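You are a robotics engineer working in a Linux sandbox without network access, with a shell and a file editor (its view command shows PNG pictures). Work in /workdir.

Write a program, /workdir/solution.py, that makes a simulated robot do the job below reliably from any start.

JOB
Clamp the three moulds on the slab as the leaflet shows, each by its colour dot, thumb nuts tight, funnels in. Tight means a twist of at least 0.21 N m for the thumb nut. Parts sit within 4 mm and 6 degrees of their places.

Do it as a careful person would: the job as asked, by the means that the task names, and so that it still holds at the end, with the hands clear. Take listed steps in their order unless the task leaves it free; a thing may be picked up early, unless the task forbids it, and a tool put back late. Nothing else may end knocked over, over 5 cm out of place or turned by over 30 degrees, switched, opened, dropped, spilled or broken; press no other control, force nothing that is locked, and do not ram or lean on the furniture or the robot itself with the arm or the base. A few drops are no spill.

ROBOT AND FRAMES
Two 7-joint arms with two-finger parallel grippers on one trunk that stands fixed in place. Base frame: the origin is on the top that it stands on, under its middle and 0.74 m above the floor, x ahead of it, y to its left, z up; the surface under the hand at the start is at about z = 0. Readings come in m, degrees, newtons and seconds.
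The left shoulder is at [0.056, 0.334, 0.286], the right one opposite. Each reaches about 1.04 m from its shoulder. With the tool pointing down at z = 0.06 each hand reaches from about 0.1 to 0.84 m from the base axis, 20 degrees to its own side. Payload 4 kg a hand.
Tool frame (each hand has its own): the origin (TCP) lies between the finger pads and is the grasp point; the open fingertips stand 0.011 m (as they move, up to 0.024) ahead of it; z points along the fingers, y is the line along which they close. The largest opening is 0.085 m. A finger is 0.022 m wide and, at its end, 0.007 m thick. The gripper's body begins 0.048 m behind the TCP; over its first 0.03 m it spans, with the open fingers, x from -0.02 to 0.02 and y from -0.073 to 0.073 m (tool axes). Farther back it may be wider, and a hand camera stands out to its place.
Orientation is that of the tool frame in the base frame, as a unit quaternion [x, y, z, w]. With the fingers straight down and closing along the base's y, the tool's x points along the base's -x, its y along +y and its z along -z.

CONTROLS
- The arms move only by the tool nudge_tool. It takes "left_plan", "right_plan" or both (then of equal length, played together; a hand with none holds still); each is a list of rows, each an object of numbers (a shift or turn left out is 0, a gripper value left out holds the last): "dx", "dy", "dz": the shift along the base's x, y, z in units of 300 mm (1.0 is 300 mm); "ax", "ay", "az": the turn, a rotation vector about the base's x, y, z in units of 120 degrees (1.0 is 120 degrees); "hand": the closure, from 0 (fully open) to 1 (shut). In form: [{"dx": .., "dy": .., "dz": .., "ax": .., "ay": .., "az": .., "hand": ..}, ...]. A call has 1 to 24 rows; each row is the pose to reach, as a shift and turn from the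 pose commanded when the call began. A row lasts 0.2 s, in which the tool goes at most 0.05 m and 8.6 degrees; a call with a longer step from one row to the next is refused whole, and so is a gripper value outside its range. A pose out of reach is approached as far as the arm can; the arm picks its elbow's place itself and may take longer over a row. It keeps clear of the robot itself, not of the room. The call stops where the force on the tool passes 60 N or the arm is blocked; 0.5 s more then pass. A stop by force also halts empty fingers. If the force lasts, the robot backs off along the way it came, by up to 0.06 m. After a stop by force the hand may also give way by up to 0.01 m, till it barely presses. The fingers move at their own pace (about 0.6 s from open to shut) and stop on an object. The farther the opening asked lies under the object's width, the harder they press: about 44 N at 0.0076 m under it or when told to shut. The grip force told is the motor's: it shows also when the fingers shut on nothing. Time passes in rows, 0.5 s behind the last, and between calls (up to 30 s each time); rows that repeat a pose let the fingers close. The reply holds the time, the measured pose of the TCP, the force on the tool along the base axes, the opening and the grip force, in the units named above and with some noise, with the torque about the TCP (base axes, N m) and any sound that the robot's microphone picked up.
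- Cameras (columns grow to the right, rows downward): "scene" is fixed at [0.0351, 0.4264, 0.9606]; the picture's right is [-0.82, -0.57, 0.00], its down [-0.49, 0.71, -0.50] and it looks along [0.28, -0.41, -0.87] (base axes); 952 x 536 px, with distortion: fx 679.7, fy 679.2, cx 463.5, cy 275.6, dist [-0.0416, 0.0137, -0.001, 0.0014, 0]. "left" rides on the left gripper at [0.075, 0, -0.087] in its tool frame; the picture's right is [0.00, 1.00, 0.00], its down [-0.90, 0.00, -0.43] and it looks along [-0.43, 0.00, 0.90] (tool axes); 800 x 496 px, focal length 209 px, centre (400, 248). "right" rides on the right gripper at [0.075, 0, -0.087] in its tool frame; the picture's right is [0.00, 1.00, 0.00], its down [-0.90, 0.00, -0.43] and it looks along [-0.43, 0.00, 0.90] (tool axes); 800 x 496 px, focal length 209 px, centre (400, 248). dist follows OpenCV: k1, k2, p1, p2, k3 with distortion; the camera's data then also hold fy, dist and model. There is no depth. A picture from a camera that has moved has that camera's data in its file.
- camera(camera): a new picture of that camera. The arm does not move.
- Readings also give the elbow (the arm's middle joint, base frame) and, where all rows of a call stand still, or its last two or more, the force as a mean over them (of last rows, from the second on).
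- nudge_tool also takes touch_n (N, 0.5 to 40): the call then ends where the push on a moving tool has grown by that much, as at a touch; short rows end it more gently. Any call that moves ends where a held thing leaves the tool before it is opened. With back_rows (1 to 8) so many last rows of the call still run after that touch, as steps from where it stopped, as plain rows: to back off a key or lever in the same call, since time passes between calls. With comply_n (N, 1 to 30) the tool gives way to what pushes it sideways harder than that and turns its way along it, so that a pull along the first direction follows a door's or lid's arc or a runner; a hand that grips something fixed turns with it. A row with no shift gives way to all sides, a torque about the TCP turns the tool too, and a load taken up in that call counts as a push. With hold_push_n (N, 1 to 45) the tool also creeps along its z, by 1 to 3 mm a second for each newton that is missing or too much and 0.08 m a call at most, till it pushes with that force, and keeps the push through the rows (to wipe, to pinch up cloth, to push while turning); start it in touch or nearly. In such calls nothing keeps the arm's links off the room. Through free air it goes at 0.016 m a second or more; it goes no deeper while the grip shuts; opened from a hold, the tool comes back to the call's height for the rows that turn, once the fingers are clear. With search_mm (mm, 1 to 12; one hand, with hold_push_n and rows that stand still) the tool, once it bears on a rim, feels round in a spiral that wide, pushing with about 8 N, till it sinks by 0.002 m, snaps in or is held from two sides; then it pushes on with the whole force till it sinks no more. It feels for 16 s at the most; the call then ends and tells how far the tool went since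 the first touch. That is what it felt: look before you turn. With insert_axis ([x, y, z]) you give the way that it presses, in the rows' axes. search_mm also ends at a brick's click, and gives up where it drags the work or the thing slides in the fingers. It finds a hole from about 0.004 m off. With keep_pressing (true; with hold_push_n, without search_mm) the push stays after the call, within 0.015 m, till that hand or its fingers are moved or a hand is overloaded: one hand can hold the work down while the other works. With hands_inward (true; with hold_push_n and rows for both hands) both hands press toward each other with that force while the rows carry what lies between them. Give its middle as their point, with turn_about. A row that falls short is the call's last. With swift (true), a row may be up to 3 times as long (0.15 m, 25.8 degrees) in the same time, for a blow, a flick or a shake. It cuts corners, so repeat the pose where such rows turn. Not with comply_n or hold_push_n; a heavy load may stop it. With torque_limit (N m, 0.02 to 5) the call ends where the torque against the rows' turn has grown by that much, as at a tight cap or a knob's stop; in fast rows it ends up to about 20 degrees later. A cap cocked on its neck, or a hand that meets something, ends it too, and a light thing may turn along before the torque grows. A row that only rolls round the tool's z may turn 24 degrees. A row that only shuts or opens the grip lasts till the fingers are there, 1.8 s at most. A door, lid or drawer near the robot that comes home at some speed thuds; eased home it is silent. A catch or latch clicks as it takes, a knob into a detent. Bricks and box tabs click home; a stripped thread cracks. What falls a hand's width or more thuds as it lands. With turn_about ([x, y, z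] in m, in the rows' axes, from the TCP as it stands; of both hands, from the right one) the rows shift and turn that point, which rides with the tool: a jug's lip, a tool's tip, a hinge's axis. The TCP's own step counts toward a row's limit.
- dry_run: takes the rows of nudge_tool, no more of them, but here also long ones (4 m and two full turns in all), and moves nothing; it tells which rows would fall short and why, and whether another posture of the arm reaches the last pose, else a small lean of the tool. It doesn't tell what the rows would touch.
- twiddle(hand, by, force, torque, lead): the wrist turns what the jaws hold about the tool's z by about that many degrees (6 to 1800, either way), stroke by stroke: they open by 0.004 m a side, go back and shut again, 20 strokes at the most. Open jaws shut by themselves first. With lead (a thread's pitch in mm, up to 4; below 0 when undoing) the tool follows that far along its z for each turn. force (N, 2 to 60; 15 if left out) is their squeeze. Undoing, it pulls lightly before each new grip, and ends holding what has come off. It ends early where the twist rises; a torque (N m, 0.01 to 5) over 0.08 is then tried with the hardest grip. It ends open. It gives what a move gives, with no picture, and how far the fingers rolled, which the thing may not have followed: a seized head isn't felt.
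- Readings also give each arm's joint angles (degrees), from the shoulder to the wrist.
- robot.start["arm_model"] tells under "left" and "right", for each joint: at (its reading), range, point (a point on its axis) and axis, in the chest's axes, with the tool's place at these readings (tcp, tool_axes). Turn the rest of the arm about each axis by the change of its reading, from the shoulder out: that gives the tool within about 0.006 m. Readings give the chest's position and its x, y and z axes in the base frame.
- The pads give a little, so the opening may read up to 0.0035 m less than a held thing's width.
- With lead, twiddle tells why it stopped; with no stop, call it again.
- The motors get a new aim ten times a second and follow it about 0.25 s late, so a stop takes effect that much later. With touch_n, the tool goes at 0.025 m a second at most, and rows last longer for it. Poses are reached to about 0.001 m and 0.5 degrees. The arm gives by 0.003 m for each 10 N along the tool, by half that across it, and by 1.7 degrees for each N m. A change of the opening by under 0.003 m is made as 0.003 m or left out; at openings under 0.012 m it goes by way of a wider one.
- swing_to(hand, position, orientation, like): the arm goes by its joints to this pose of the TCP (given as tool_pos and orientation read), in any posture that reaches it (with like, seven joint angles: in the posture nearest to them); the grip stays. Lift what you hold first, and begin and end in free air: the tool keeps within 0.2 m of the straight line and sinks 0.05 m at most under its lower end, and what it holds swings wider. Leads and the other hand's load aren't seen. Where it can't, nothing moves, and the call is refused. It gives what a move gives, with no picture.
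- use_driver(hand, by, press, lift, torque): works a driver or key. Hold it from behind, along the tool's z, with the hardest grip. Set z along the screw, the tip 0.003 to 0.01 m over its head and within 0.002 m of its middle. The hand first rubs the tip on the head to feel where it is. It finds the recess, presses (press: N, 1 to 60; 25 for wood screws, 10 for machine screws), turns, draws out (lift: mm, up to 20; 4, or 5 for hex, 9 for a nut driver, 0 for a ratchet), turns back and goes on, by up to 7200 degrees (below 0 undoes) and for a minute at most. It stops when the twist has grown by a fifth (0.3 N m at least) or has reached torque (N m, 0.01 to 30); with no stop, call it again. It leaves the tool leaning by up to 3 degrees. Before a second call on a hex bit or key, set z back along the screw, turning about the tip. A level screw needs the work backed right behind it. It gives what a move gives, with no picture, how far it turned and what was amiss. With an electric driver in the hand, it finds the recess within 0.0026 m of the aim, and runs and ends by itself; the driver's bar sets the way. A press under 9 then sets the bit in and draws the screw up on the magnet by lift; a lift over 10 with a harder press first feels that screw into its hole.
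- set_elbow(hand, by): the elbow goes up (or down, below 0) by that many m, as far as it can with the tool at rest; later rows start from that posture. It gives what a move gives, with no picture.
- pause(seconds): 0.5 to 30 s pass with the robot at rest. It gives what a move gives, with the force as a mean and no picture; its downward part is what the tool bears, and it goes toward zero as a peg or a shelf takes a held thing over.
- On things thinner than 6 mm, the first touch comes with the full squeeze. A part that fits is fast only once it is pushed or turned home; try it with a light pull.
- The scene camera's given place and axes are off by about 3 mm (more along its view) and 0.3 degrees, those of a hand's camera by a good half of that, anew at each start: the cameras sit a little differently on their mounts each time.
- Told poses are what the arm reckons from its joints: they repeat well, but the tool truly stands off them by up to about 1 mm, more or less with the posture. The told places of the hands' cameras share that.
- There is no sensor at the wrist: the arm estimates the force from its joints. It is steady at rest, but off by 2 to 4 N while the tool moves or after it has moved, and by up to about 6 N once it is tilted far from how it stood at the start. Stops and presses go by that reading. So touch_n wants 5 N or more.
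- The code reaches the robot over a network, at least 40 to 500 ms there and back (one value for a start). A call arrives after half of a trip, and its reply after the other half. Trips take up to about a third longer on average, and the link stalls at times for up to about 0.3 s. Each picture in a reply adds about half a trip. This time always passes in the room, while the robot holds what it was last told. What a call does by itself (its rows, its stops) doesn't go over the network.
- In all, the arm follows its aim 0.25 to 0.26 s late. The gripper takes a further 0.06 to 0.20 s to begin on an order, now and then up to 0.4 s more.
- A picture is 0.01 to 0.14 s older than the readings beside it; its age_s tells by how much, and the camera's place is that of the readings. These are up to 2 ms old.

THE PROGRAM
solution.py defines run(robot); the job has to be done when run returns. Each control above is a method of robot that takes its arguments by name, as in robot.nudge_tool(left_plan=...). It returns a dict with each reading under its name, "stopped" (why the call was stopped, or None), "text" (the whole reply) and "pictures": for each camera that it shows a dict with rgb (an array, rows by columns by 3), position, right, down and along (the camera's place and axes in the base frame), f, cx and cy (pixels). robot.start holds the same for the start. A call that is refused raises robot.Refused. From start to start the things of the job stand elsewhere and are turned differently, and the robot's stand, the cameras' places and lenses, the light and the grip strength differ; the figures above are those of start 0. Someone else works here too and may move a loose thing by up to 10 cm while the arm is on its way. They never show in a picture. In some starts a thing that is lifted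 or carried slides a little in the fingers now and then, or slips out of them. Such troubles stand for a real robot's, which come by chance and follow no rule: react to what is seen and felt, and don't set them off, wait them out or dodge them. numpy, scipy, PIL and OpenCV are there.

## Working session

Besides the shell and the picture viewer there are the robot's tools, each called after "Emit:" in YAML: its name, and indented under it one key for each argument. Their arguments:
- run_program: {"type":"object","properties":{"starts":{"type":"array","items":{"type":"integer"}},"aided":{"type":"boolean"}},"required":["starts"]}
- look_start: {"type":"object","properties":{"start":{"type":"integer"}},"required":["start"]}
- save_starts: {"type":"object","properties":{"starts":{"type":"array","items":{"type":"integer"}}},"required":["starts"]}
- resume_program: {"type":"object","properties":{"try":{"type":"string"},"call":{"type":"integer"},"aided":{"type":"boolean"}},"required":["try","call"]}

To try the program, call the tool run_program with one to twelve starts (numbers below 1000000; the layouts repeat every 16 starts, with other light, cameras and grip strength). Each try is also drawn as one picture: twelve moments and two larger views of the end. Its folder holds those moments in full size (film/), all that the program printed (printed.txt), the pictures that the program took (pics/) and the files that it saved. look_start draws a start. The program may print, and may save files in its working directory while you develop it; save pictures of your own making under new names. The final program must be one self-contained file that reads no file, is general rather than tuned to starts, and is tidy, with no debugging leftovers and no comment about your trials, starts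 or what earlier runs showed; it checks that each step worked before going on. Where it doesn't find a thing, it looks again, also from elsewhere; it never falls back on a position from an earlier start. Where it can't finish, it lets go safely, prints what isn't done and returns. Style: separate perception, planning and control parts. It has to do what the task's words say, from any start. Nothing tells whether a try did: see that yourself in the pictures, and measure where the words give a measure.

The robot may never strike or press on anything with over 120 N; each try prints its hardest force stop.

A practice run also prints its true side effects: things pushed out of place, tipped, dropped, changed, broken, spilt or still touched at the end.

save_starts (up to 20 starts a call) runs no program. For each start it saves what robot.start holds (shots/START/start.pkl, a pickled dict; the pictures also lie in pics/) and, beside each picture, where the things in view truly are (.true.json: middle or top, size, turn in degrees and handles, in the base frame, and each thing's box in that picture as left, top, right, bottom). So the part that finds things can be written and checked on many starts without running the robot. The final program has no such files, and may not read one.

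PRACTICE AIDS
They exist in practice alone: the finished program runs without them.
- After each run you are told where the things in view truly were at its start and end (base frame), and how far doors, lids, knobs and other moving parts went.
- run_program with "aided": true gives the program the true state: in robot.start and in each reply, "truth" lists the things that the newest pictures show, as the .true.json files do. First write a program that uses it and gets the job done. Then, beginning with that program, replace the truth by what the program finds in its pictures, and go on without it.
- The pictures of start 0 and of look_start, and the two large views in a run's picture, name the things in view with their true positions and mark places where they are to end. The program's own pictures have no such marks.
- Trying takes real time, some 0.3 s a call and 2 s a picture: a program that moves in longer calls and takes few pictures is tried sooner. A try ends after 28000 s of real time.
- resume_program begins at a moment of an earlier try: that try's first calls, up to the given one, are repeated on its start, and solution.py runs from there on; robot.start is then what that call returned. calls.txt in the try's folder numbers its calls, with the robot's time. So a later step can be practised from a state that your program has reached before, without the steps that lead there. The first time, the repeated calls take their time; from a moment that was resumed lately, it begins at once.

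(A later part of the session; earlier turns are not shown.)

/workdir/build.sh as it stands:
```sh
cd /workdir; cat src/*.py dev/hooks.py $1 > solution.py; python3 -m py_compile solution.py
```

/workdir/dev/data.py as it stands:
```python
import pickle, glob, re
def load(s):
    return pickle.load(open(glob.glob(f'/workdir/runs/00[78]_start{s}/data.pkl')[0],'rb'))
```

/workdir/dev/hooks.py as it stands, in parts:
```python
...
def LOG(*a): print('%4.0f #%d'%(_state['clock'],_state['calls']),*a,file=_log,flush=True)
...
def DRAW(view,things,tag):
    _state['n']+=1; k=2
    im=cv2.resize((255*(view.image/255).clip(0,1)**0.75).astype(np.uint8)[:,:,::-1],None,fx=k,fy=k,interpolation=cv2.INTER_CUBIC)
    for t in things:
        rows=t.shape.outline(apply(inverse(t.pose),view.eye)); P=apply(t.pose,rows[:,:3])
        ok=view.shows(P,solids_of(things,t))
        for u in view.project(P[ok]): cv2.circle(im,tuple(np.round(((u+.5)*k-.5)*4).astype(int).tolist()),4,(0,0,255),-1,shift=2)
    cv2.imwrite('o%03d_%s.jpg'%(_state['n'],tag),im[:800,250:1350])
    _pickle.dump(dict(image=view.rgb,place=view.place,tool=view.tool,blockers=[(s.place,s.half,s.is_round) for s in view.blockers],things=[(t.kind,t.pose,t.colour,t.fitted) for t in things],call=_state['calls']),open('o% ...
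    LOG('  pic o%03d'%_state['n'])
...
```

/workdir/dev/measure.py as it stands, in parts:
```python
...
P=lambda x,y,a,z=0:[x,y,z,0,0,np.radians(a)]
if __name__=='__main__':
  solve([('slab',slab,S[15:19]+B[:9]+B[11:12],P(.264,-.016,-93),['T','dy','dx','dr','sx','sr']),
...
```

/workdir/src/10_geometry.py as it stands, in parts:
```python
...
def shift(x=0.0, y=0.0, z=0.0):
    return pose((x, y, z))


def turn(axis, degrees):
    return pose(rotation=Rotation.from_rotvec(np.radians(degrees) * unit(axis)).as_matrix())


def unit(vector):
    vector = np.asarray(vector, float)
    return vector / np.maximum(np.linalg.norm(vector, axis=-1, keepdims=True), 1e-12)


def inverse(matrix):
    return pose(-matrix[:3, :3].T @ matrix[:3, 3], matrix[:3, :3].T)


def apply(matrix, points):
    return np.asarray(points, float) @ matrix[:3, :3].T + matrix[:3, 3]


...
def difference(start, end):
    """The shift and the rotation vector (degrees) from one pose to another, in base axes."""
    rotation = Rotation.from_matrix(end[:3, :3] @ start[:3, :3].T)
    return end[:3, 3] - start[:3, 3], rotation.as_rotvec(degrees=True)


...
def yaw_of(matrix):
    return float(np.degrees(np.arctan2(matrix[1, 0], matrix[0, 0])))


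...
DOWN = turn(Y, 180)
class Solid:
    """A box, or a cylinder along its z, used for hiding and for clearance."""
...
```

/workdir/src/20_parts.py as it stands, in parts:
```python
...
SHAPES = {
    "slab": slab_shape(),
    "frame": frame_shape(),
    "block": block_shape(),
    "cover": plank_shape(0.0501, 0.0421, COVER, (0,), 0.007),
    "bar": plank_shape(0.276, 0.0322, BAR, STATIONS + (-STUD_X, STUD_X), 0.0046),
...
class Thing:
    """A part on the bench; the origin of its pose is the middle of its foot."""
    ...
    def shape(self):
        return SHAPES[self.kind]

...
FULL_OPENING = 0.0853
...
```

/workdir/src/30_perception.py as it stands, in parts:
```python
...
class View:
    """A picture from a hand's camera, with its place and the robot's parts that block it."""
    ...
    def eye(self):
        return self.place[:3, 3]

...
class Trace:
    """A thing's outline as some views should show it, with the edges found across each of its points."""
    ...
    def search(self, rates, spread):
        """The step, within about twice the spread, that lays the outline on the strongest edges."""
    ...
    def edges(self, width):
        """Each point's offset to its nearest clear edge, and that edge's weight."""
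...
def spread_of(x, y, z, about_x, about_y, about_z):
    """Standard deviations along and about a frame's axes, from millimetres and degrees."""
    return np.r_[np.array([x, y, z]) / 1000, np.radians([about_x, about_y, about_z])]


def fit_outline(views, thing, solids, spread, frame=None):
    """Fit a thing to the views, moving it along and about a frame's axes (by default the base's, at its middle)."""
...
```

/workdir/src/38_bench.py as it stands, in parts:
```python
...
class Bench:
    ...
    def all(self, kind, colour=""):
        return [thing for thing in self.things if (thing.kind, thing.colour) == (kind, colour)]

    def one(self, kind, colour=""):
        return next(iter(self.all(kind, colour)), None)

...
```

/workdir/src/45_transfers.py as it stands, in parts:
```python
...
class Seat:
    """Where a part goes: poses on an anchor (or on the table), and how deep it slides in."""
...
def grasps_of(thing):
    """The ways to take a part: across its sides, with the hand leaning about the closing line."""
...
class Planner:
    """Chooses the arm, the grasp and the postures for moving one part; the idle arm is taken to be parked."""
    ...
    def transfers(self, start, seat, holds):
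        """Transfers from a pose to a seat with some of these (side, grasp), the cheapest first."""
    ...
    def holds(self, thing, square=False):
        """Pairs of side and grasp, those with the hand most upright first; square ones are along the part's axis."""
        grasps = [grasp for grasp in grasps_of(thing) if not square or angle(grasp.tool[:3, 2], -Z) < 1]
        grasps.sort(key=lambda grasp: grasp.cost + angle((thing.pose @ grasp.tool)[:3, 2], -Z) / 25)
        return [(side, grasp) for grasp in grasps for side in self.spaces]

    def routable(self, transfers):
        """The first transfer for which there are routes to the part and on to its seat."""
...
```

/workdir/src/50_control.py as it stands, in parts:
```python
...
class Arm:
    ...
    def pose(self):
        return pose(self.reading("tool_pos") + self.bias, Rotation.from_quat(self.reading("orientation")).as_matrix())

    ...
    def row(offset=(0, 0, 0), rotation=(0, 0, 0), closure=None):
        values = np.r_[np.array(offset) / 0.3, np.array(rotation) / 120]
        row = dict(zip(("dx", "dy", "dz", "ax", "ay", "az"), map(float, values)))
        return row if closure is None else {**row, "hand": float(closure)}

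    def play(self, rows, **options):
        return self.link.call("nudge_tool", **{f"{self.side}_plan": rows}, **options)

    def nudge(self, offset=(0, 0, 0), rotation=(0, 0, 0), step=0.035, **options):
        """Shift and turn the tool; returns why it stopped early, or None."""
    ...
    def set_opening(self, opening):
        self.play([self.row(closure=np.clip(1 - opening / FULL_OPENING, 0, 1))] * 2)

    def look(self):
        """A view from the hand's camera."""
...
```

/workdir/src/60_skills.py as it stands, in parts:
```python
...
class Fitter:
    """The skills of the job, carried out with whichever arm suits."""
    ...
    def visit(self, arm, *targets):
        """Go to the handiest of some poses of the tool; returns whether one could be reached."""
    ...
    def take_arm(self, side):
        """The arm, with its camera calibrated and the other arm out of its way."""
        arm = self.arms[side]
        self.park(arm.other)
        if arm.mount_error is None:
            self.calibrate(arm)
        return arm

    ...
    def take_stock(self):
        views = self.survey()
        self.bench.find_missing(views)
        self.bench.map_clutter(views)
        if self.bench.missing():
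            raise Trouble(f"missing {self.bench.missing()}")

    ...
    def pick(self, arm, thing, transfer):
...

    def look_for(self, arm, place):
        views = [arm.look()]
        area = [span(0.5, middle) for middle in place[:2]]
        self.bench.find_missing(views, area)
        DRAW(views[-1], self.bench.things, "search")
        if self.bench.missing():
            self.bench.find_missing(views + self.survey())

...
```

View /tmp/a.png

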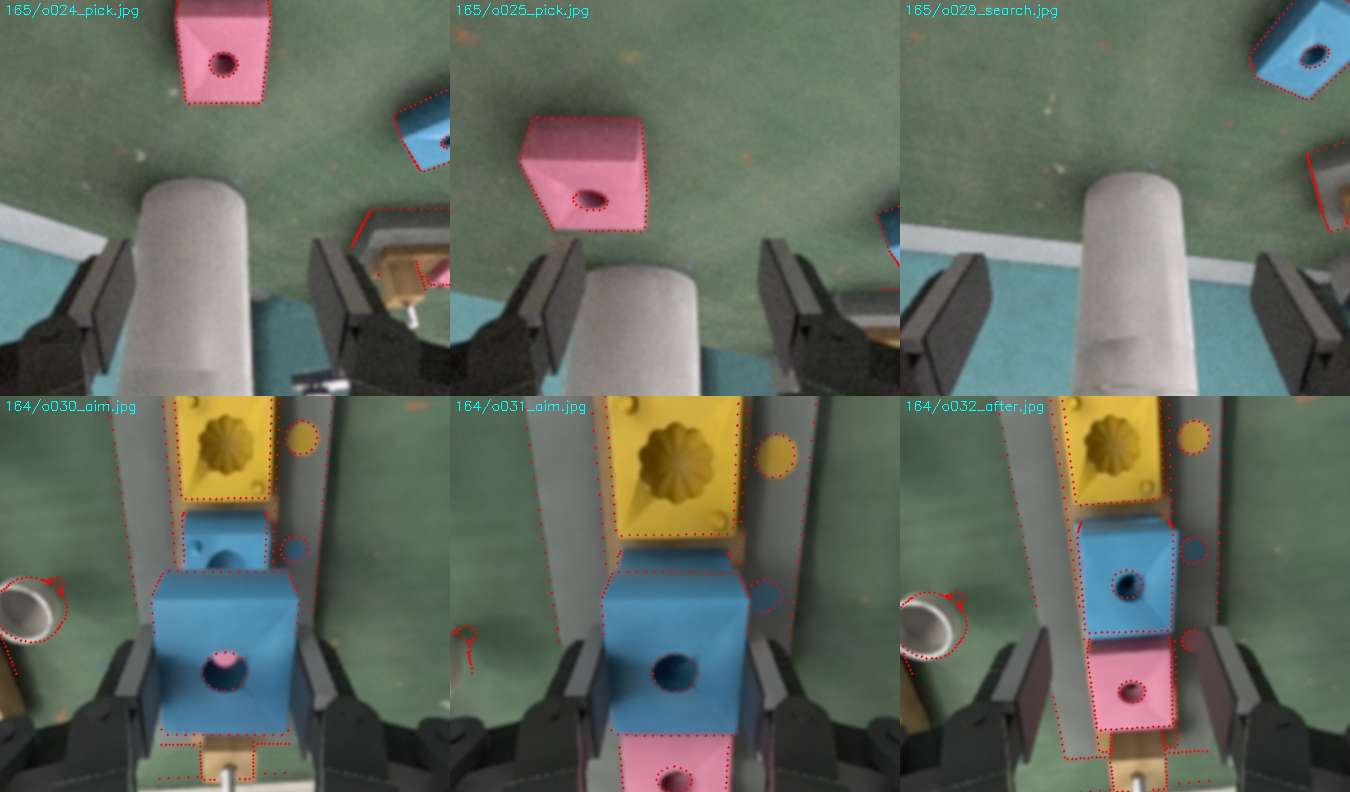

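```bash
cd /workdir; cat > dev/table.py <<'EOF'
import sys,re,glob
for f in sys.argv[1:]:
    print(f); cur=None
    def flush():
        if cur: print(' ',' | '.join(cur))
    for l in open(f+'/log.txt'):
        w=l.split(None,2); t=w[2].strip()
        if t.startswith('=== transfer'): flush(); cur=[w[0]+' '+t[13:].replace('True ','').replace('lean ','L')]; n=0
        elif cur is None: continue
        elif t.startswith('gripped'): cur.append('g%.1f'%(1e3*float(t.split()[1])))
        elif t.startswith('in hand'):
            n+=1
            if n==2: cur.append(re.sub(r' \[.*','',t[8:]).replace('agr ',''))
        elif t.startswith('felt'): cur.append('F'+re.search(r'd(\[.*?\])',t).group(1))
        elif t.startswith('lowered'): cur.append('l'+re.search(r'd\[.*? (\S+)\]',t).group(1))
        elif t.startswith('after:') and 'slab' not in t: cur.append('A '+re.search(r'\d\.\d\d.*r\[.*?\]',t).group(0))
        elif t.startswith(('TROUBLE','DROPPED')): cur.append(t[:60])
    flush()
EOF
python3 dev/table.py runs/012_start*
```

```text
runs/012_start164
  42 frame left 3.4 L15 15 | g54.0 | d[0.6 0.2 -1.9] r[0.0 0.0 0.0] 0.88 233 | l45.5 | F[0.4 1.0 1.2] | l1.2 | A 0.85 344 d[-0.8 0.4 2.2] r[0.0 0.1 -0.1]
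  154 pink block left 0.4 L0 0 | g40.8 | d[-0.6 0.2 3.0] r[0.2 -3.1 -0.1] 0.98 49 | l0.1 | A 0.90 52 d[-0.3 0.7 0.2] r[-0.4 -0.0 -0.2]
  203 blue block left 0.7 L0 0 | g40.8 | d[0.2 -0.6 1.3] r[-0.1 -1.1 0.0] 0.82 49 | l7.7 | F[-0.8 -0.4 6.2] | l1.8 | F[1.3 -0.5 1.6] | l1.5 | A 0.89 55 d[-0.2 0.1 2.4] r[-1.3 0.9 -1.3]
  292 yellow block right 4.0 L15 15 | g40.8 | d[-0.4 0.2 4.1] r[0.1 -3.6 0.1] 0.98 50 | l8.9 | F[-3.1 2.6 1.6] | l1.4 | A 1.00 52 d[1.1 1.0 0.0] r[-0.4 -1.2 0.2]
  376 pink cover right 0.3 L0 0 | g40.8 | d[-1.8 0.3 2.9] r[-0.2 -0.8 -0.1] 0.84 67 | l0.1 | A 1.00 90 d[1.6 -0.9 0.7] r[0.5 -0.7 -0.1]
  421 blue cover left 0.6 L0 0 | g40.8 | d[-0.4 0.1 3.9] r[-0.2 -3.2 0.1] 0.79 68 | l4.9 | F[1.9 -0.2 3.5] | l4.0 | F[2.4 0.2 3.5] | l1.6 | A 0.74 90 d[-0.5 0.6 4.7] r[-4.4 1.7 -1.2]
  519 yellow cover left 1.4 L0 0 | g40.8 | d[-1.9 0.2 3.0] r[-0.1 -0.9 -0.2] 0.88 67 | l-0.1 | A 0.89 90 d[-2.4 -0.3 2.2] r[-0.5 0.6 -0.0]
  568 bar right 1.1 L0 0 | g32.0 | d[-0.5 0.2 -1.2] r[0.0 0.1 0.1] 0.94 106 | l7.5 | F[-0.1 -0.9 6.7] | l6.1 | F[-0.6 0.7 5.6] | l5.6 | F[0.5 -1.1 5.6] | l5.7 | l6.8 | F[-0.4 0.6 6.1] | l5.8 | F[0.1 -0.8 6.1] | l5.9 | F[-0.1 0.5 5.7] | l5.7 | l7.1 | F[-0.5 -0.7 7.4] | l6.3 | F[-0.4 1.1 5.7] | l5.3 | F[-0.4 -0.5 5.6] | l5.3 | TROUBLE the bar does not go in
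runs/012_start165
  34 frame right 0.6 L0 0 | g54.0 | d[0.4 0.0 0.5] r[0.5 -0.1 0.1] 0.97 246 | l2.0 | F[-0.1 0.3 -1.3] | l-1.5 | A 1.00 235 d[0.1 1.3 1.2] r[-0.1 0.1 0.0]
  118 pink block right 0.7 L0 0 | g40.3 | d[-1.5 1.0 2.2] r[0.0 -0.6 0.2] 0.79 48 | l9.9 | F[-0.1 0.9 -0.4] | l-0.5 | A 0.96 52 d[-0.3 0.4 -0.1] r[0.2 1.7 -0.4]
  155 blue block left 1.3 L0 0 | g40.3 | d[-3.1 -0.2 4.7] r[-0.1 0.1 0.1] 0.75 48 | l8.3 | F[-2.8 3.4 8.1] | l2.0 | F[-2.0 -1.8 2.2] | l2.2 | F[4.2 -6.4 1.7] | l1.6 | A 0.88 52 d[-1.0 -1.9 1.7] r[-0.4 -0.7 -0.0]
  258 yellow block left 0.7 L0 0 | g40.3 | d[-1.0 -0.3 3.3] r[-0.0 0.5 -0.1] 0.72 47 | l8.9 | F[-2.6 5.2 8.8] | l6.6 | F[-4.5 3.3 6.2] | l6.3 | F[-3.9 2.7 5.6] | l5.6 | l7.4 | F[1.2 -0.6 -0.9] | l-1.0 | A 1.00 52 d[-0.5 -0.4 0.9] r[0.0 0.1 -0.1]
  358 pink cover left 3.7 L30 30 | TROUBLE the pink cover is not where it was
  372 pink cover left 3.3 L30 30 | TROUBLE the pink cover is not where it was
  376 pink cover left 3.5 L30 30 | g40.3 | TROUBLE the left arm did not finish its swing (stopped (left | DROPPED pink cover d[253.1 383.7 144.4] r[169.8 20.0 -45.3]
runs/012_start166
  33 frame left 1.7 L15 15 | g54.1 | d[-0.2 0.1 0.5] r[-0.1 -0.3 -0.2] 0.95 264 | l6.6 | F[-1.7 1.5 3.9] | l3.9 | F[-2.9 1.8 2.0] | l2.0 | F[-3.2 1.1 0.0] | l-0.3 | A 0.92 216 d[0.3 0.6 1.3] r[0.0 -0.2 0.0]
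  150 pink block left 0.7 L0 0 | g40.5 | d[0.3 -0.7 2.3] r[0.0 -1.7 -0.1] 0.76 49 | l0.3 | A 0.98 52 d[0.0 -0.8 1.7] r[0.7 0.5 0.1]
  188 blue block left 1.7 L15 15 | g40.5 | d[-0.8 -0.3 3.5] r[0.1 -1.0 -0.3] 0.98 48 | l6.8 | F[-0.1 2.8 -1.2] | l-1.2 | A 0.98 52 d[0.9 0.2 1.1] r[-0.5 0.4 0.1]
  233 yellow block right 2.3 L15 15 | g40.0 | d[-4.2 0.3 6.7] r[-0.1 -1.6 0.2] 0.90 49 | l6.6 | F[4.4 -5.2 1.4] | l1.2 | A 1.00 60 d[0.6 0.0 0.7] r[0.2 0.7 0.0]
  317 pink cover left 1.6 L0 0 | g40.0 | d[-2.7 0.2 4.7] r[0.2 -1.3 -0.2] 0.75 65 | l3.7 | F[0.3 0.3 3.1] | l3.3 | F[-3.0 4.5 -1.9] | l-1.9 | A 1.00 90 d[0.8 1.4 1.4] r[-0.2 -0.4 -0.5]
  393 blue cover left 1.4 L0 0 | g40.0 | d[-3.8 0.1 4.5] r[0.0 -1.5 -0.1] 0.77 66 | l3.6 | F[-2.3 3.6 -1.7] | l-1.7 | A 0.87 82 d[-0.1 0.8 1.4] r[-0.1 -1.3 0.7]
  437 yellow cover left 1.8 L15 15 | g40.0 | d[-1.9 0.1 5.1] r[-0.0 -3.7 0.0] 0.80 66 | l4.2 | F[-2.6 4.5 -1.7] | l-1.6 | A 0.97 74 d[0.0 0.7 1.9] r[-0.7 -1.0 0.6]
  477 bar right 0.8 L0 0 | g32.0 | d[0.1 0.1 -0.2] r[0.1 0.2 0.1] 0.97 115 | l3.2 | F[-0.6 1.1 0.6] | l0.6 | A 0.95 167 d[-0.8 0.7 1.3] r[0.2 -0.0 -0.0]
  540 nut right 0.5 L0 0 | g30.8 | d[-1.0 0.1 1.5] r[0.2 0.1 -0.1] 1.00 53 | A 0.98 64 d[-0.3 -0.4 0.7] r[-0.7 -0.1 -20.6]
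  763 nut right 1.3 L0 0 | g29.9 | d[-1.9 0.0 1.2] r[-0.2 0.2 0.1] 0.98 46 | A 0.98 64 d[-0.1 -0.1 0.4] r[0.9 -0.8 -22.9]
  983 funnel right 0.5 L0 0 | g36.1 | d[-0.7 0.2 -0.2] r[0.3 -1.4 0.0] 0.94 35 | l1.4 | A 1.00 50 d[0.3 -0.5 2.8] r[0.4 1.0 0.0]
  1024 funnel right 0.5 L0 0 | g35.7 | d[-0.4 0.1 0.6] r[0.0 -1.3 0.0] 0.91 33 | l1.4 | A 1.00 50 d[0.3 -0.5 2.6] r[-0.7 1.0 0.0]
  1066 funnel left 0.8 L0 0 | g36.1 | d[0.1 0.1 0.9] r[-0.1 -2.3 -0.0] 0.94 33 | l1.5 | A 0.96 50 d[-0.2 -0.2 3.7] r[0.3 -1.0 0.0]
runs/012_start172
  31 frame right 0.5 L0 0 | g54.0 | d[0.2 -0.3 -1.3] r[0.4 0.2 0.1] 0.95 222 | l43.9 | F[0.5 -0.4 0.6] | l0.5 | A 0.86 332 d[-1.1 0.9 1.6] r[0.1 -0.2 0.1]
  105 pink block left 1.1 L0 0 | g40.4 | d[0.7 0.2 1.8] r[-0.3 -0.2 0.2] 0.76 49 | l0.6 | A 0.98 52 d[0.5 0.4 -0.9] r[-0.4 0.7 0.4]
  172 blue block right 1.3 L0 0 | g40.8 | d[-0.7 -1.0 6.2] r[0.1 1.9 -0.1] 0.78 50 | l-0.4 | A 0.98 52 d[0.9 -0.5 -0.6] r[0.3 -0.2 0.3]
  234 yellow block right 0.8 L0 0 | g40.4 | d[0.5 0.7 2.2] r[-0.1 -1.3 0.2] 0.76 49 | l10.1 | F[-1.0 -0.3 -0.2] | l-0.2 | A 1.00 52 d[-0.1 0.1 -0.5] r[-0.4 -1.2 -0.5]
  294 pink cover left 0.8 L0 0 | g40.4 | d[-2.8 -0.7 3.5] r[-0.4 -1.7 0.2] 0.84 67 | l4.6 | F[2.5 -4.4 -1.6] | l-1.6 | A 0.98 89 d[0.9 -2.6 1.8] r[0.7 0.3 0.3]
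  352 blue cover right 2.9 L15 15 | g40.4 | d[-1.8 -0.4 3.8] r[-0.1 -1.1 0.2] 0.82 65 | l4.1 | F[3.2 -5.1 -1.6] | l-1.6 | A 0.93 74 d[-0.5 -1.8 0.8] r[0.1 1.0 0.5]
  407 yellow cover right 1.5 L15 15 | g40.4 | TROUBLE the right arm did not finish its swing (stopped (rig | DROPPED yellow cover d[340.6 216.8 146.2] r[-93.5 -140.8 -11
  435 yellow cover right 0.4 L0 0 | g40.4 | d[-1.7 -0.4 9.3] r[-0.0 -1.5 0.3] 0.80 66 | l3.7 | F[1.7 -4.0 -2.6] | l-2.6 | A 0.93 76 d[0.3 -2.3 0.6] r[0.4 0.4 0.5]
  478 bar left 0.7 L0 0 | g32.0 | d[0.1 -0.6 0.8] r[0.1 0.1 -0.1] 0.97 115 | l5.2 | F[-0.9 -0.6 1.2] | l1.2 | A 0.98 164 d[-0.5 -0.4 1.6] r[-0.2 -0.2 0.1]
  536 nut right 0.7 L0 0 | g30.0 | d[-0.1 -0.2 0.9] r[0.2 0.6 0.1] 0.98 46 | A 0.94 64 d[-0.5 0.4 0.1] r[0.8 -0.0 -23.1]
  758 nut right 0.7 L0 0 | g30.8 | d[0.1 -0.3 0.3] r[-0.1 0.3 0.1] 1.00 51 | A 0.98 64 d[0.4 0.1 0.1] r[-0.3 0.3 -23.5]
  991 funnel right 0.6 L0 0 | g35.6 | d[-0.9 -0.3 0.3] r[0.1 -1.9 0.0] 0.94 32 | l1.9 | F[-1.4 -1.6 2.1] | l2.1 | F[-0.9 -1.2 1.8] | l1.8 | A 0.98 50 d[0.1 -0.9 2.7] r[0.5 0.4 0.0]
  1060 funnel right 0.6 L0 0 | g35.6 | d[-0.9 -0.2 0.4] r[0.0 -1.5 0.0] 0.97 32 | l1.7 | A 0.98 50 d[0.3 -0.5 2.6] r[-0.3 0.9 0.0]
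  1102 funnel left 1.9 L15 15 | g36.0 | TROUBLE the left arm did not finish its swing (stopped (left | DROPPED funnel d[262.6 -225.3 214.2] r[43.9 -163.4 4.8] | TROUBLE no way to move the funnel | TROUBLE no way to move the funnel | TROUBLE no way to move the funnel | TROUBLE no way to move the funnel
```

```bash
cd /workdir; cat >> dev/lib.py <<'EOF'
def loadpic(f):
    d=pickle.load(open(f,'rb')); rgb=cv2.imdecode(d['image'],1)
    v=View(dict(rgb=rgb,f=d.get('f',209.),cx=400,cy=248),d['place'],d['tool'],[Solid(*b) for b in d['blockers']]); v.raw=rgb
    return v,[Thing(*t) for t in d['things']]
EOF
cat > /tmp/s1.py <<'EOF'
exec(open('/workdir/dev/lib.py').read())
import json
ims=[]
for run,tr in (('012_start166','pink cover'),('012_start166','yellow block'),('012_start172','pink cover')):
    L=open('/workdir/runs/%s/log.txt'%run).read().split('=== transfer '+tr)[1].split('\n')
    n=[l.split()[-1] for l in L if 'pic o' in l][2]
    v,things=loadpic('/workdir/runs/%s/%s.pkl'%(run,n))
    print(n,json.load(open(sorted(glob.glob('/workdir/runs/%s/pics/*left.json'%run))[2])).get('f'))
    im=cv2.resize((255*(v.raw/255.)**0.7).astype(np.uint8)[230:345,340:460,::-1],None,fx=4,fy=4,interpolation=cv2.INTER_CUBIC); ims.append(im)
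cv2.imwrite('/tmp/a.png',np.hstack(ims))
EOF
python3 /tmp/s1.py; cat runs/012_start166/pics/$(ls runs/012_start166/pics | grep left.json | head -3 | tail -1) | head -30 | tr -d '\n' | cut -c1-600; ls runs/012_start166/pics | grep true | head -2; python3 -c "
import json;print(json.load(open('/workdir/shots/2/pics/000_scene.true.json')))" 2>&1 | cut -c1-1200
```

```text
o025 208.7
o019 208.7
o025 208.7
{"position": [0.5603, 0.0552, 0.4169], "right": [-1.0, -0.0002, 0.0013], "down": [0.0005, 0.9029, 0.4298], "along": [-0.0013, 0.4298, -0.9029], "f": 208.7, "cx": 400.0, "cy": 248.0, "age_s": 0.033}
{'time_s': 0.0, 'things': [{'name': 'clamping slab', 'centre': [0.298, -0.081, 0.045], 'size': [0.31, 0.11, 0.09], 'yaw': -90.0, 'tilt': 0, 'foot_top_z': [0.0, 0.09], 'box': [416, 276, 604, 344]}, {'name': 'pocket frame', 'centre': [0.209, 0.153, 0.023], 'size': [0.276, 0.054, 0.046], 'yaw': -173.0, 'tilt': 0, 'foot_top_z': [0.0, 0.046], 'box': [347, 274, 392, 445]}, {'name': 'clamp bar', 'centre': [0.369, -0.281, 0.006], 'size': [0.276, 0.032, 0.012], 'yaw': -1.0, 'tilt': 0, 'foot_top_z': [0.0, 0.012], 'box': [614, 198, 638, 352]}, {'name': 'pink mould block', 'centre': [0.417, 0.078, 0.015], 'size': [0.05, 0.042, 0.03], 'yaw': 37.0, 'tilt': 0, 'foot_top_z': [0.0, 0.03], 'box': [400, 223, 437, 261]}, {'name': 'pink mould cover', 'centre': [0.212, 0.289, 0.011], 'size': [0.05, 0.042, 0.022], 'yaw': -126.0, 'tilt': 0, 'foot_top_z': [0.0, 0.022], 'box': [266, 336, 308, 375]}, {'name': 'small funnel', 'centre': [0.256, -0.278, 0.034], 'size': [0.036, 0.036, 0.044], 'yaw': 111.0, 'tilt': 0, 'foot_top_z': [0.012, 0.056], 'box': [621, 319, 646, 343]}, {'name': 'blue mould block', 'centre': [0.333, 0.292, 0.015], 'size': [0.05, 0.042, 0.03], 'yaw': 44.0, 'tilt': 0, 'foot_top_z': [0.0,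 0.0
```

View /tmp/a.png

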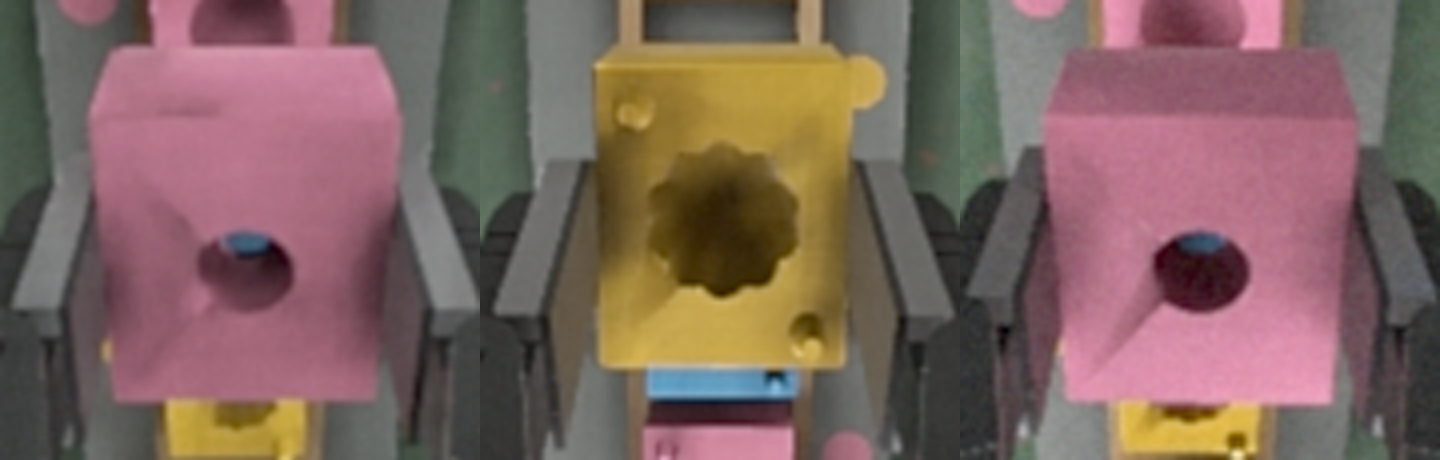

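```bash
cd /workdir; cat > /tmp/s2.py <<'EOF'
exec(open('/workdir/dev/lib.py').read())
import json,re
def cases(kinds):
  for run in sorted(glob.glob('/workdir/runs/012_*')):
    f=json.load(open(sorted(glob.glob(run+'/pics/*left.json'))[2]))['f']; fr=json.load(open(sorted(glob.glob(run+'/pics/*right.json'))[2]))['f']
    for seg in open(run+'/log.txt').read().split('=== transfer ')[1:]:
        head=seg.split('\n')[0].split()
        if head[1] not in kinds or 'gripped' not in seg: continue
        gap=float(seg.split('gripped ')[1].split()[0])
        pics=[l.split()[-1] for l in seg.split('gripped')[1].split('\n') if 'pic o' in l]
        if 'line up' not in seg: continue
        v,things=loadpic(run+'/%s.pkl'%pics[0]); v.focal=f if head[2]=='left' else fr
        t=[t for t in things if t.kind==head[1] and t.colour==head[0]][0]
        g=min(grasps_of(t),key=lambda g:np.abs(g.tool-inverse(t.pose)@v.tool)[:3,:3].sum()+20*np.abs(g.tool-inverse(t.pose)@v.tool)[:3,3].sum())
        yield run[-3:],head,gap,v,t,g,things
if __name__=='__main__':
  for run,head,gap,v,t,g,things in cases(('block','cover')):
    if head[-1]!='0': continue
    t.pose=v.tool@inverse(g.tool); v.blockers=[]
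    tr=Trace([v],t,[],5); off,w=tr.edges(2.5)
    L=apply(inverse(v.tool),tr.points); loc=apply(inverse(t.pose),tr.points); top=np.abs(loc[:,2]-t.shape.size[2])<1e-4
    side=top&(np.abs(np.abs(L[:,1])-0.0211)<2e-4)
    mm=off/np.abs(tr.slopes@v.tool[:3,1]).clip(1,None)*1e3
    xs=np.unique(L[side,0].round(4))
    print(run,head[:2],'%.1f'%((0.0421-gap)*500),' '.join('%4.1f'%np.mean(mm[side&(np.abs(L[:,0]-x)<5e-4)]) for x in xs))
  print(xs*1e3)
EOF
python3 /tmp/s2.py
```

```text
164 ['pink', 'block'] 0.6 -1.1 -0.9 -0.4 -0.8 -1.1  0.2 -0.0 -0.3 -1.1 -0.2  0.3  0.7 -1.1 -1.0 -1.0 -0.9
164 ['blue', 'block'] 0.6 -0.9 -0.8 -1.0 -0.1 -1.1 -0.9 -1.0 -0.9 -1.0 -0.8 -1.0 -0.1 -0.9 -1.0 -1.0 -0.9
164 ['pink', 'cover'] 0.6 -1.1 -1.1 -0.7 -0.9 -0.2 -1.2 -0.5 -0.4 -1.3 -0.1  1.0 -1.1 -0.2 -0.5 -1.2 -1.1 -1.0
164 ['blue', 'cover'] 0.6  0.5 -1.3 -1.3 -0.1 -0.9 -0.8 -1.2 -1.1 -1.3 -0.6 -1.1 -0.3 -0.4 -1.1 -1.1 -1.1
164 ['yellow', 'cover'] 0.6 -0.9 -0.9 -0.8 -0.7 -1.0 -1.3 -1.4 -0.8 -0.8 -1.2 -0.5 -0.1 -0.8 -0.8 -0.8 -0.7 -0.7
165 ['pink', 'block'] 0.9 -1.3 -1.5 -0.5 -1.3 -1.3 -1.4 -1.6 -0.3  0.2  1.0  0.0  0.5 -1.4 -1.6 -1.3 -1.3
165 ['blue', 'block'] 0.9 -1.4 -1.1 -0.4 -0.3 -1.1 -0.3 -1.5  0.6 -1.6 -0.3 -1.4  0.5 -1.4 -1.5 -1.6 -1.5
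165 ['yellow', 'block'] 0.9 -0.2 -0.1 -1.0 -1.1 -1.3 -1.6 -1.3 -1.5 -1.4 -0.2 -1.3  0.6 -1.1 -1.3 -1.3 -1.3
166 ['pink', 'block'] 0.8  0.2 -1.5 -1.7 -1.2 -1.4 -1.4 -1.6 -1.1 -0.5 -2.0 -1.1  0.2 -0.3 -1.3 -1.2 -1.5
166 ['pink', 'cover'] 1.0 -1.6 -1.6 -1.4 -0.4 -1.7 -1.4 -0.4 -1.3 -1.3 -1.5 -1.5 -0.8 -0.7 -0.3 -0.7 -1.5 -1.3
166 ['blue', 'cover'] 1.0 -1.5 -1.5 -1.6 -0.7 -0.9 -1.3 -1.5 -1.6 -1.5 -1.8 -0.5 -1.6 -0.4 -1.5 -1.4 -1.3
172 ['pink', 'block'] 0.9 -1.5 -1.1 -1.2 -1.2 -0.4 -1.5 -0.3  0.1  1.0 -1.6 -1.4 -0.3 -0.1 -1.3 -1.3 -1.2
172 ['blue', 'block'] 0.6  2.1 -2.2 -1.9 -0.4 -1.4 -1.9 -1.1 -0.7 -1.5  0.6 -0.1 -1.5 -0.4 -2.0 -1.9 -2.0
172 ['yellow', 'block'] 0.9  0.3 -1.3 -1.2 -1.2 -1.3 -1.5 -1.7 -1.5 -1.5 -1.7 -0.6 -1.4 -0.8 -1.5 -1.3 -1.5
172 ['pink', 'cover'] 0.9 -1.0 -1.1  0.1 -0.6 -1.1 -1.3 -1.3 -0.5  0.6  0.0  0.2 -0.1 -0.3 -0.9 -0.9 -1.1
172 ['yellow', 'cover'] 0.9  0.2  1.2 -0.8 -1.3 -1.8 -1.2 -0.8 -0.0 -2.0 -0.7 -0.6 -1.0 -1.4 -1.4 -0.8 -0.5 -0.5
[-23.1 -20.  -16.9 -13.8 -10.8  -7.7  -4.6  -1.5   1.5   4.6   7.7  10.8
  13.8  16.9  20.   23.   23.1]
```

```bash
cd /workdir; cat > /tmp/s3.py <<'EOF'
__name__='x'
exec(open('/tmp/s2.py').read())
import copy
C=list(cases(('block','cover'))); orig=dict(SHAPES)
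for extra,low in ((0,1),(0.0008,1),(0.0008,0.5),(0.0008,0),(0.0004,0.5)):
  R=[]
  for run,head,gap,v,t,g,things in C:
    sh=copy.deepcopy(orig[t.kind]); H=sh.size[2]
    k=(gap-extra)/0.0421
    share=low+(1-low)*sh.edges[:,2]/H
    sh.edges[:,1]*=1-(1-k)*share
    sh.solids=[Solid(s.place,s.half*[1,k,1],s.is_round) if i==0 else s for i,s in enumerate(sh.solids)]
    SHAPES[t.kind]=sh
    tt=Thing(t.kind,v.tool@inverse(g.tool),t.colour)
    fit=fit_outline([v],tt,[],spread_of(2,0.7,2,0.5,3,0.5),v.tool@shift(z=0.015))
    o,r=difference(np.eye(4),shift(z=-0.015)@inverse(v.tool)@fit.pose@g.tool@shift(z=0.015))
    R.append([*o*1e3,*r,fit.agreement]); SHAPES.update(orig)
  R=np.array(R); print(extra,low,'median',np.median(R,0).round(2),'mad',np.median(np.abs(R-np.median(R,0)),0).round(2))
  if (extra,low)==(0.0008,0.5): print(R.round(1))
EOF
python3 /tmp/s3.py
```

```text
0 1 median [-0.24  0.03  1.86 -0.05  0.06  0.02  0.98] mad [0.51 0.08 0.45 0.06 0.34 0.06 0.02]
0.0008 1 median [ 0.32  0.05  0.51 -0.02  1.13  0.07  0.94] mad [0.37 0.13 0.51 0.05 0.45 0.05 0.04]
0.0008 0.5 median [ 0.14 -0.01  1.15 -0.02  0.69  0.05  0.94] mad [0.26 0.12 0.39 0.05 0.77 0.06 0.04]
[[-0.1 -0.   0.   0.   0.4  0.2  0.9]
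 [ 0.1 -0.   0.3 -0.1  1.5  0.1  0.9]
 [ 0.2  0.2  1.   0.   0.6  0.1  1. ]
 [ 0.   0.4  0.8  0.1  0.7 -0.1  1. ]
 [ 1.8  0.1  0.8 -0.   0.6  0.1  0.9]
 [ 0.2  0.2 -0.2 -0.   1.7 -0.1  0.9]
 [-1.4 -0.   1.6  0.   0.4  0.1  1. ]
 [-0.4  0.   1.4 -0.1  1.5  0.   0.9]
 [ 0.8  0.2  1.1  0.   1.7 -0.1  0.7]
 [ 0.3  0.1  1.6  0.  -0.1  0.1  1. ]
 [-0.1 -0.1  1.5  0.1  1.4 -0.2  1. ]
 [-1.6  0.4  3.9 -0.1 -0.9  0.   0.8]
 [ 0.   0.3  1.1  0.1  2.2 -0.2  0.9]
 [-1.2 -0.   1.4 -0.  -0.6  0.   0.9]
 [ 0.2 -0.   1.  -0.   0.6  0.1  1. ]
 [ 0.6 -0.5  1.3 -0.1  1.6  0.1  1. ]
 [-0.6 -0.2  5.8 -0.   2.2  0.   1. ]
 [ 0.3 -0.1  1.6  0.   0.9  0.   1. ]
 [-0.6 -0.4  0.9 -0.1  0.1  0.3  0.9]
 [ 0.8 -0.4 -0.2 -0.2  1.8  0.   0.9]
 [ 0.2 -0.1  6.9 -0.2  0.   0.1  0.8]]
0.0008 0 median [0.07 0.   1.31 0.02 1.04 0.02 0.9 ] mad [0.46 0.15 0.26 0.07 0.6  0.06 0.04]
0.0004 0.5 median [-0.13  0.    1.47 -0.02  0.32  0.04  0.97] mad [0.45 0.12 0.34 0.06 0.66 0.06 0.03]
```

```bash
cd /workdir; python3 - <<'EOF'
def sub(path, old, new):
    s=open(path).read(); assert s.count(old)==1,(path,old,s.count(old)); open(path,'w').write(s.replace(old,new))
sub('dev/hooks.py',"image=view.rgb,place=view.place","image=view.rgb,f=view.focal,place=view.place")
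sub('src/60_skills.py','''    def look_for(self, arm, place):
''','''    def look_round(self, arm, place):
        """Views of a place from three sides."""
        views, bearing = [], yaw_of(arm.pose @ DOWN)
        for side in (0, 120, 240):
            poses = [shift(*place[:2], height) @ turn(Z, bearing + side + aside) @ shift(x=-back) @ DOWN
                     for height, back, aside in itertools.product((0.17, 0.27), (0.04, 0.12), (0, 35, -35))]
            if self.visit(arm, *poses[:3]) or self.visit(arm, *poses[3:]):
                views.append(arm.look())
        return views

    def look_for(self, arm, place):
''')
EOF
cat > dev/drops.py <<'EOF'
def run(robot):
    f=Fitter(robot); bench=f.bench; f.take_stock(); rng=np.random.default_rng(int(abs(bench.one('slab').pose[0,3])*1e6))
    order=[t for t in bench.things if t.kind in('block','cover','nut')]+bench.all('funnel')+[bench.one('frame'),bench.one('bar')]
    order=[t for i,t in enumerate(order) if i not in (0,3,10)]
    out=[]
    for t in order:
        try:
            chains={s:a.chain for s,a in f.arms.items()}
            pl=Planner(bench,chains,f.parks,{s:a.joints for s,a in f.arms.items()},t)
            tr=pl.routable(pl.transfers(t.pose,Seat(None,[t.pose]),pl.holds(t)[:30]))
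            if tr is None: continue
            arm=f.take_arm(tr.side)
            try:
                f.pick(arm,t,tr)
                d=(bench.one('slab').middle-t.middle)*[1,1,0]; L=min(np.linalg.norm(d),rng.uniform(0.04,0.16)); d=unit(d)*L+[0,0,0.02]
                w=rng.normal(size=3)*([4,4,4] if t.kind in('frame','bar') else [14,14,8]); w*=min(1,30/np.linalg.norm(w))
                arm.play([arm.row(d*i/6,w*i/6,0.0 if i>3 else None) for i in range(1,7)]+[arm.row(d,w,0.0)]*3)
            except Trouble as e:
                LOG('TROUBLE',e)
                if not f.held: continue
                arm.set_opening(FULL_OPENING)
            if t in bench.things: bench.things.remove(t)
            f.held=None; place=arm.pose[:3,3].copy()
            arm.nudge((0,0,max(0.17-arm.pose[2,3],0)))
            views=f.look_round(arm,place)
            r=robot.camera(camera=arm.side)
            out.append(dict(kind=t.kind,colour=t.colour,place=place,truth=r.get('truth'),things=[(o.kind,o.pose.copy(),o.colour,o.fitted) for o in bench.things],
              views=[dict(image=v.rgb,f=v.focal,place=v.place,tool=v.tool,blockers=[(s.place,s.half,s.is_round) for s in v.blockers],things=[]) for v in views]))
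            _pickle.dump(out,open('drops.pkl','wb'))
            LOG('dropped',t.name,len(views))
        except Trouble as e:
            LOG('TROUBLE2',e); f.held=None
EOF
bash build.sh dev/drops.py
```

```text
(no output)
```

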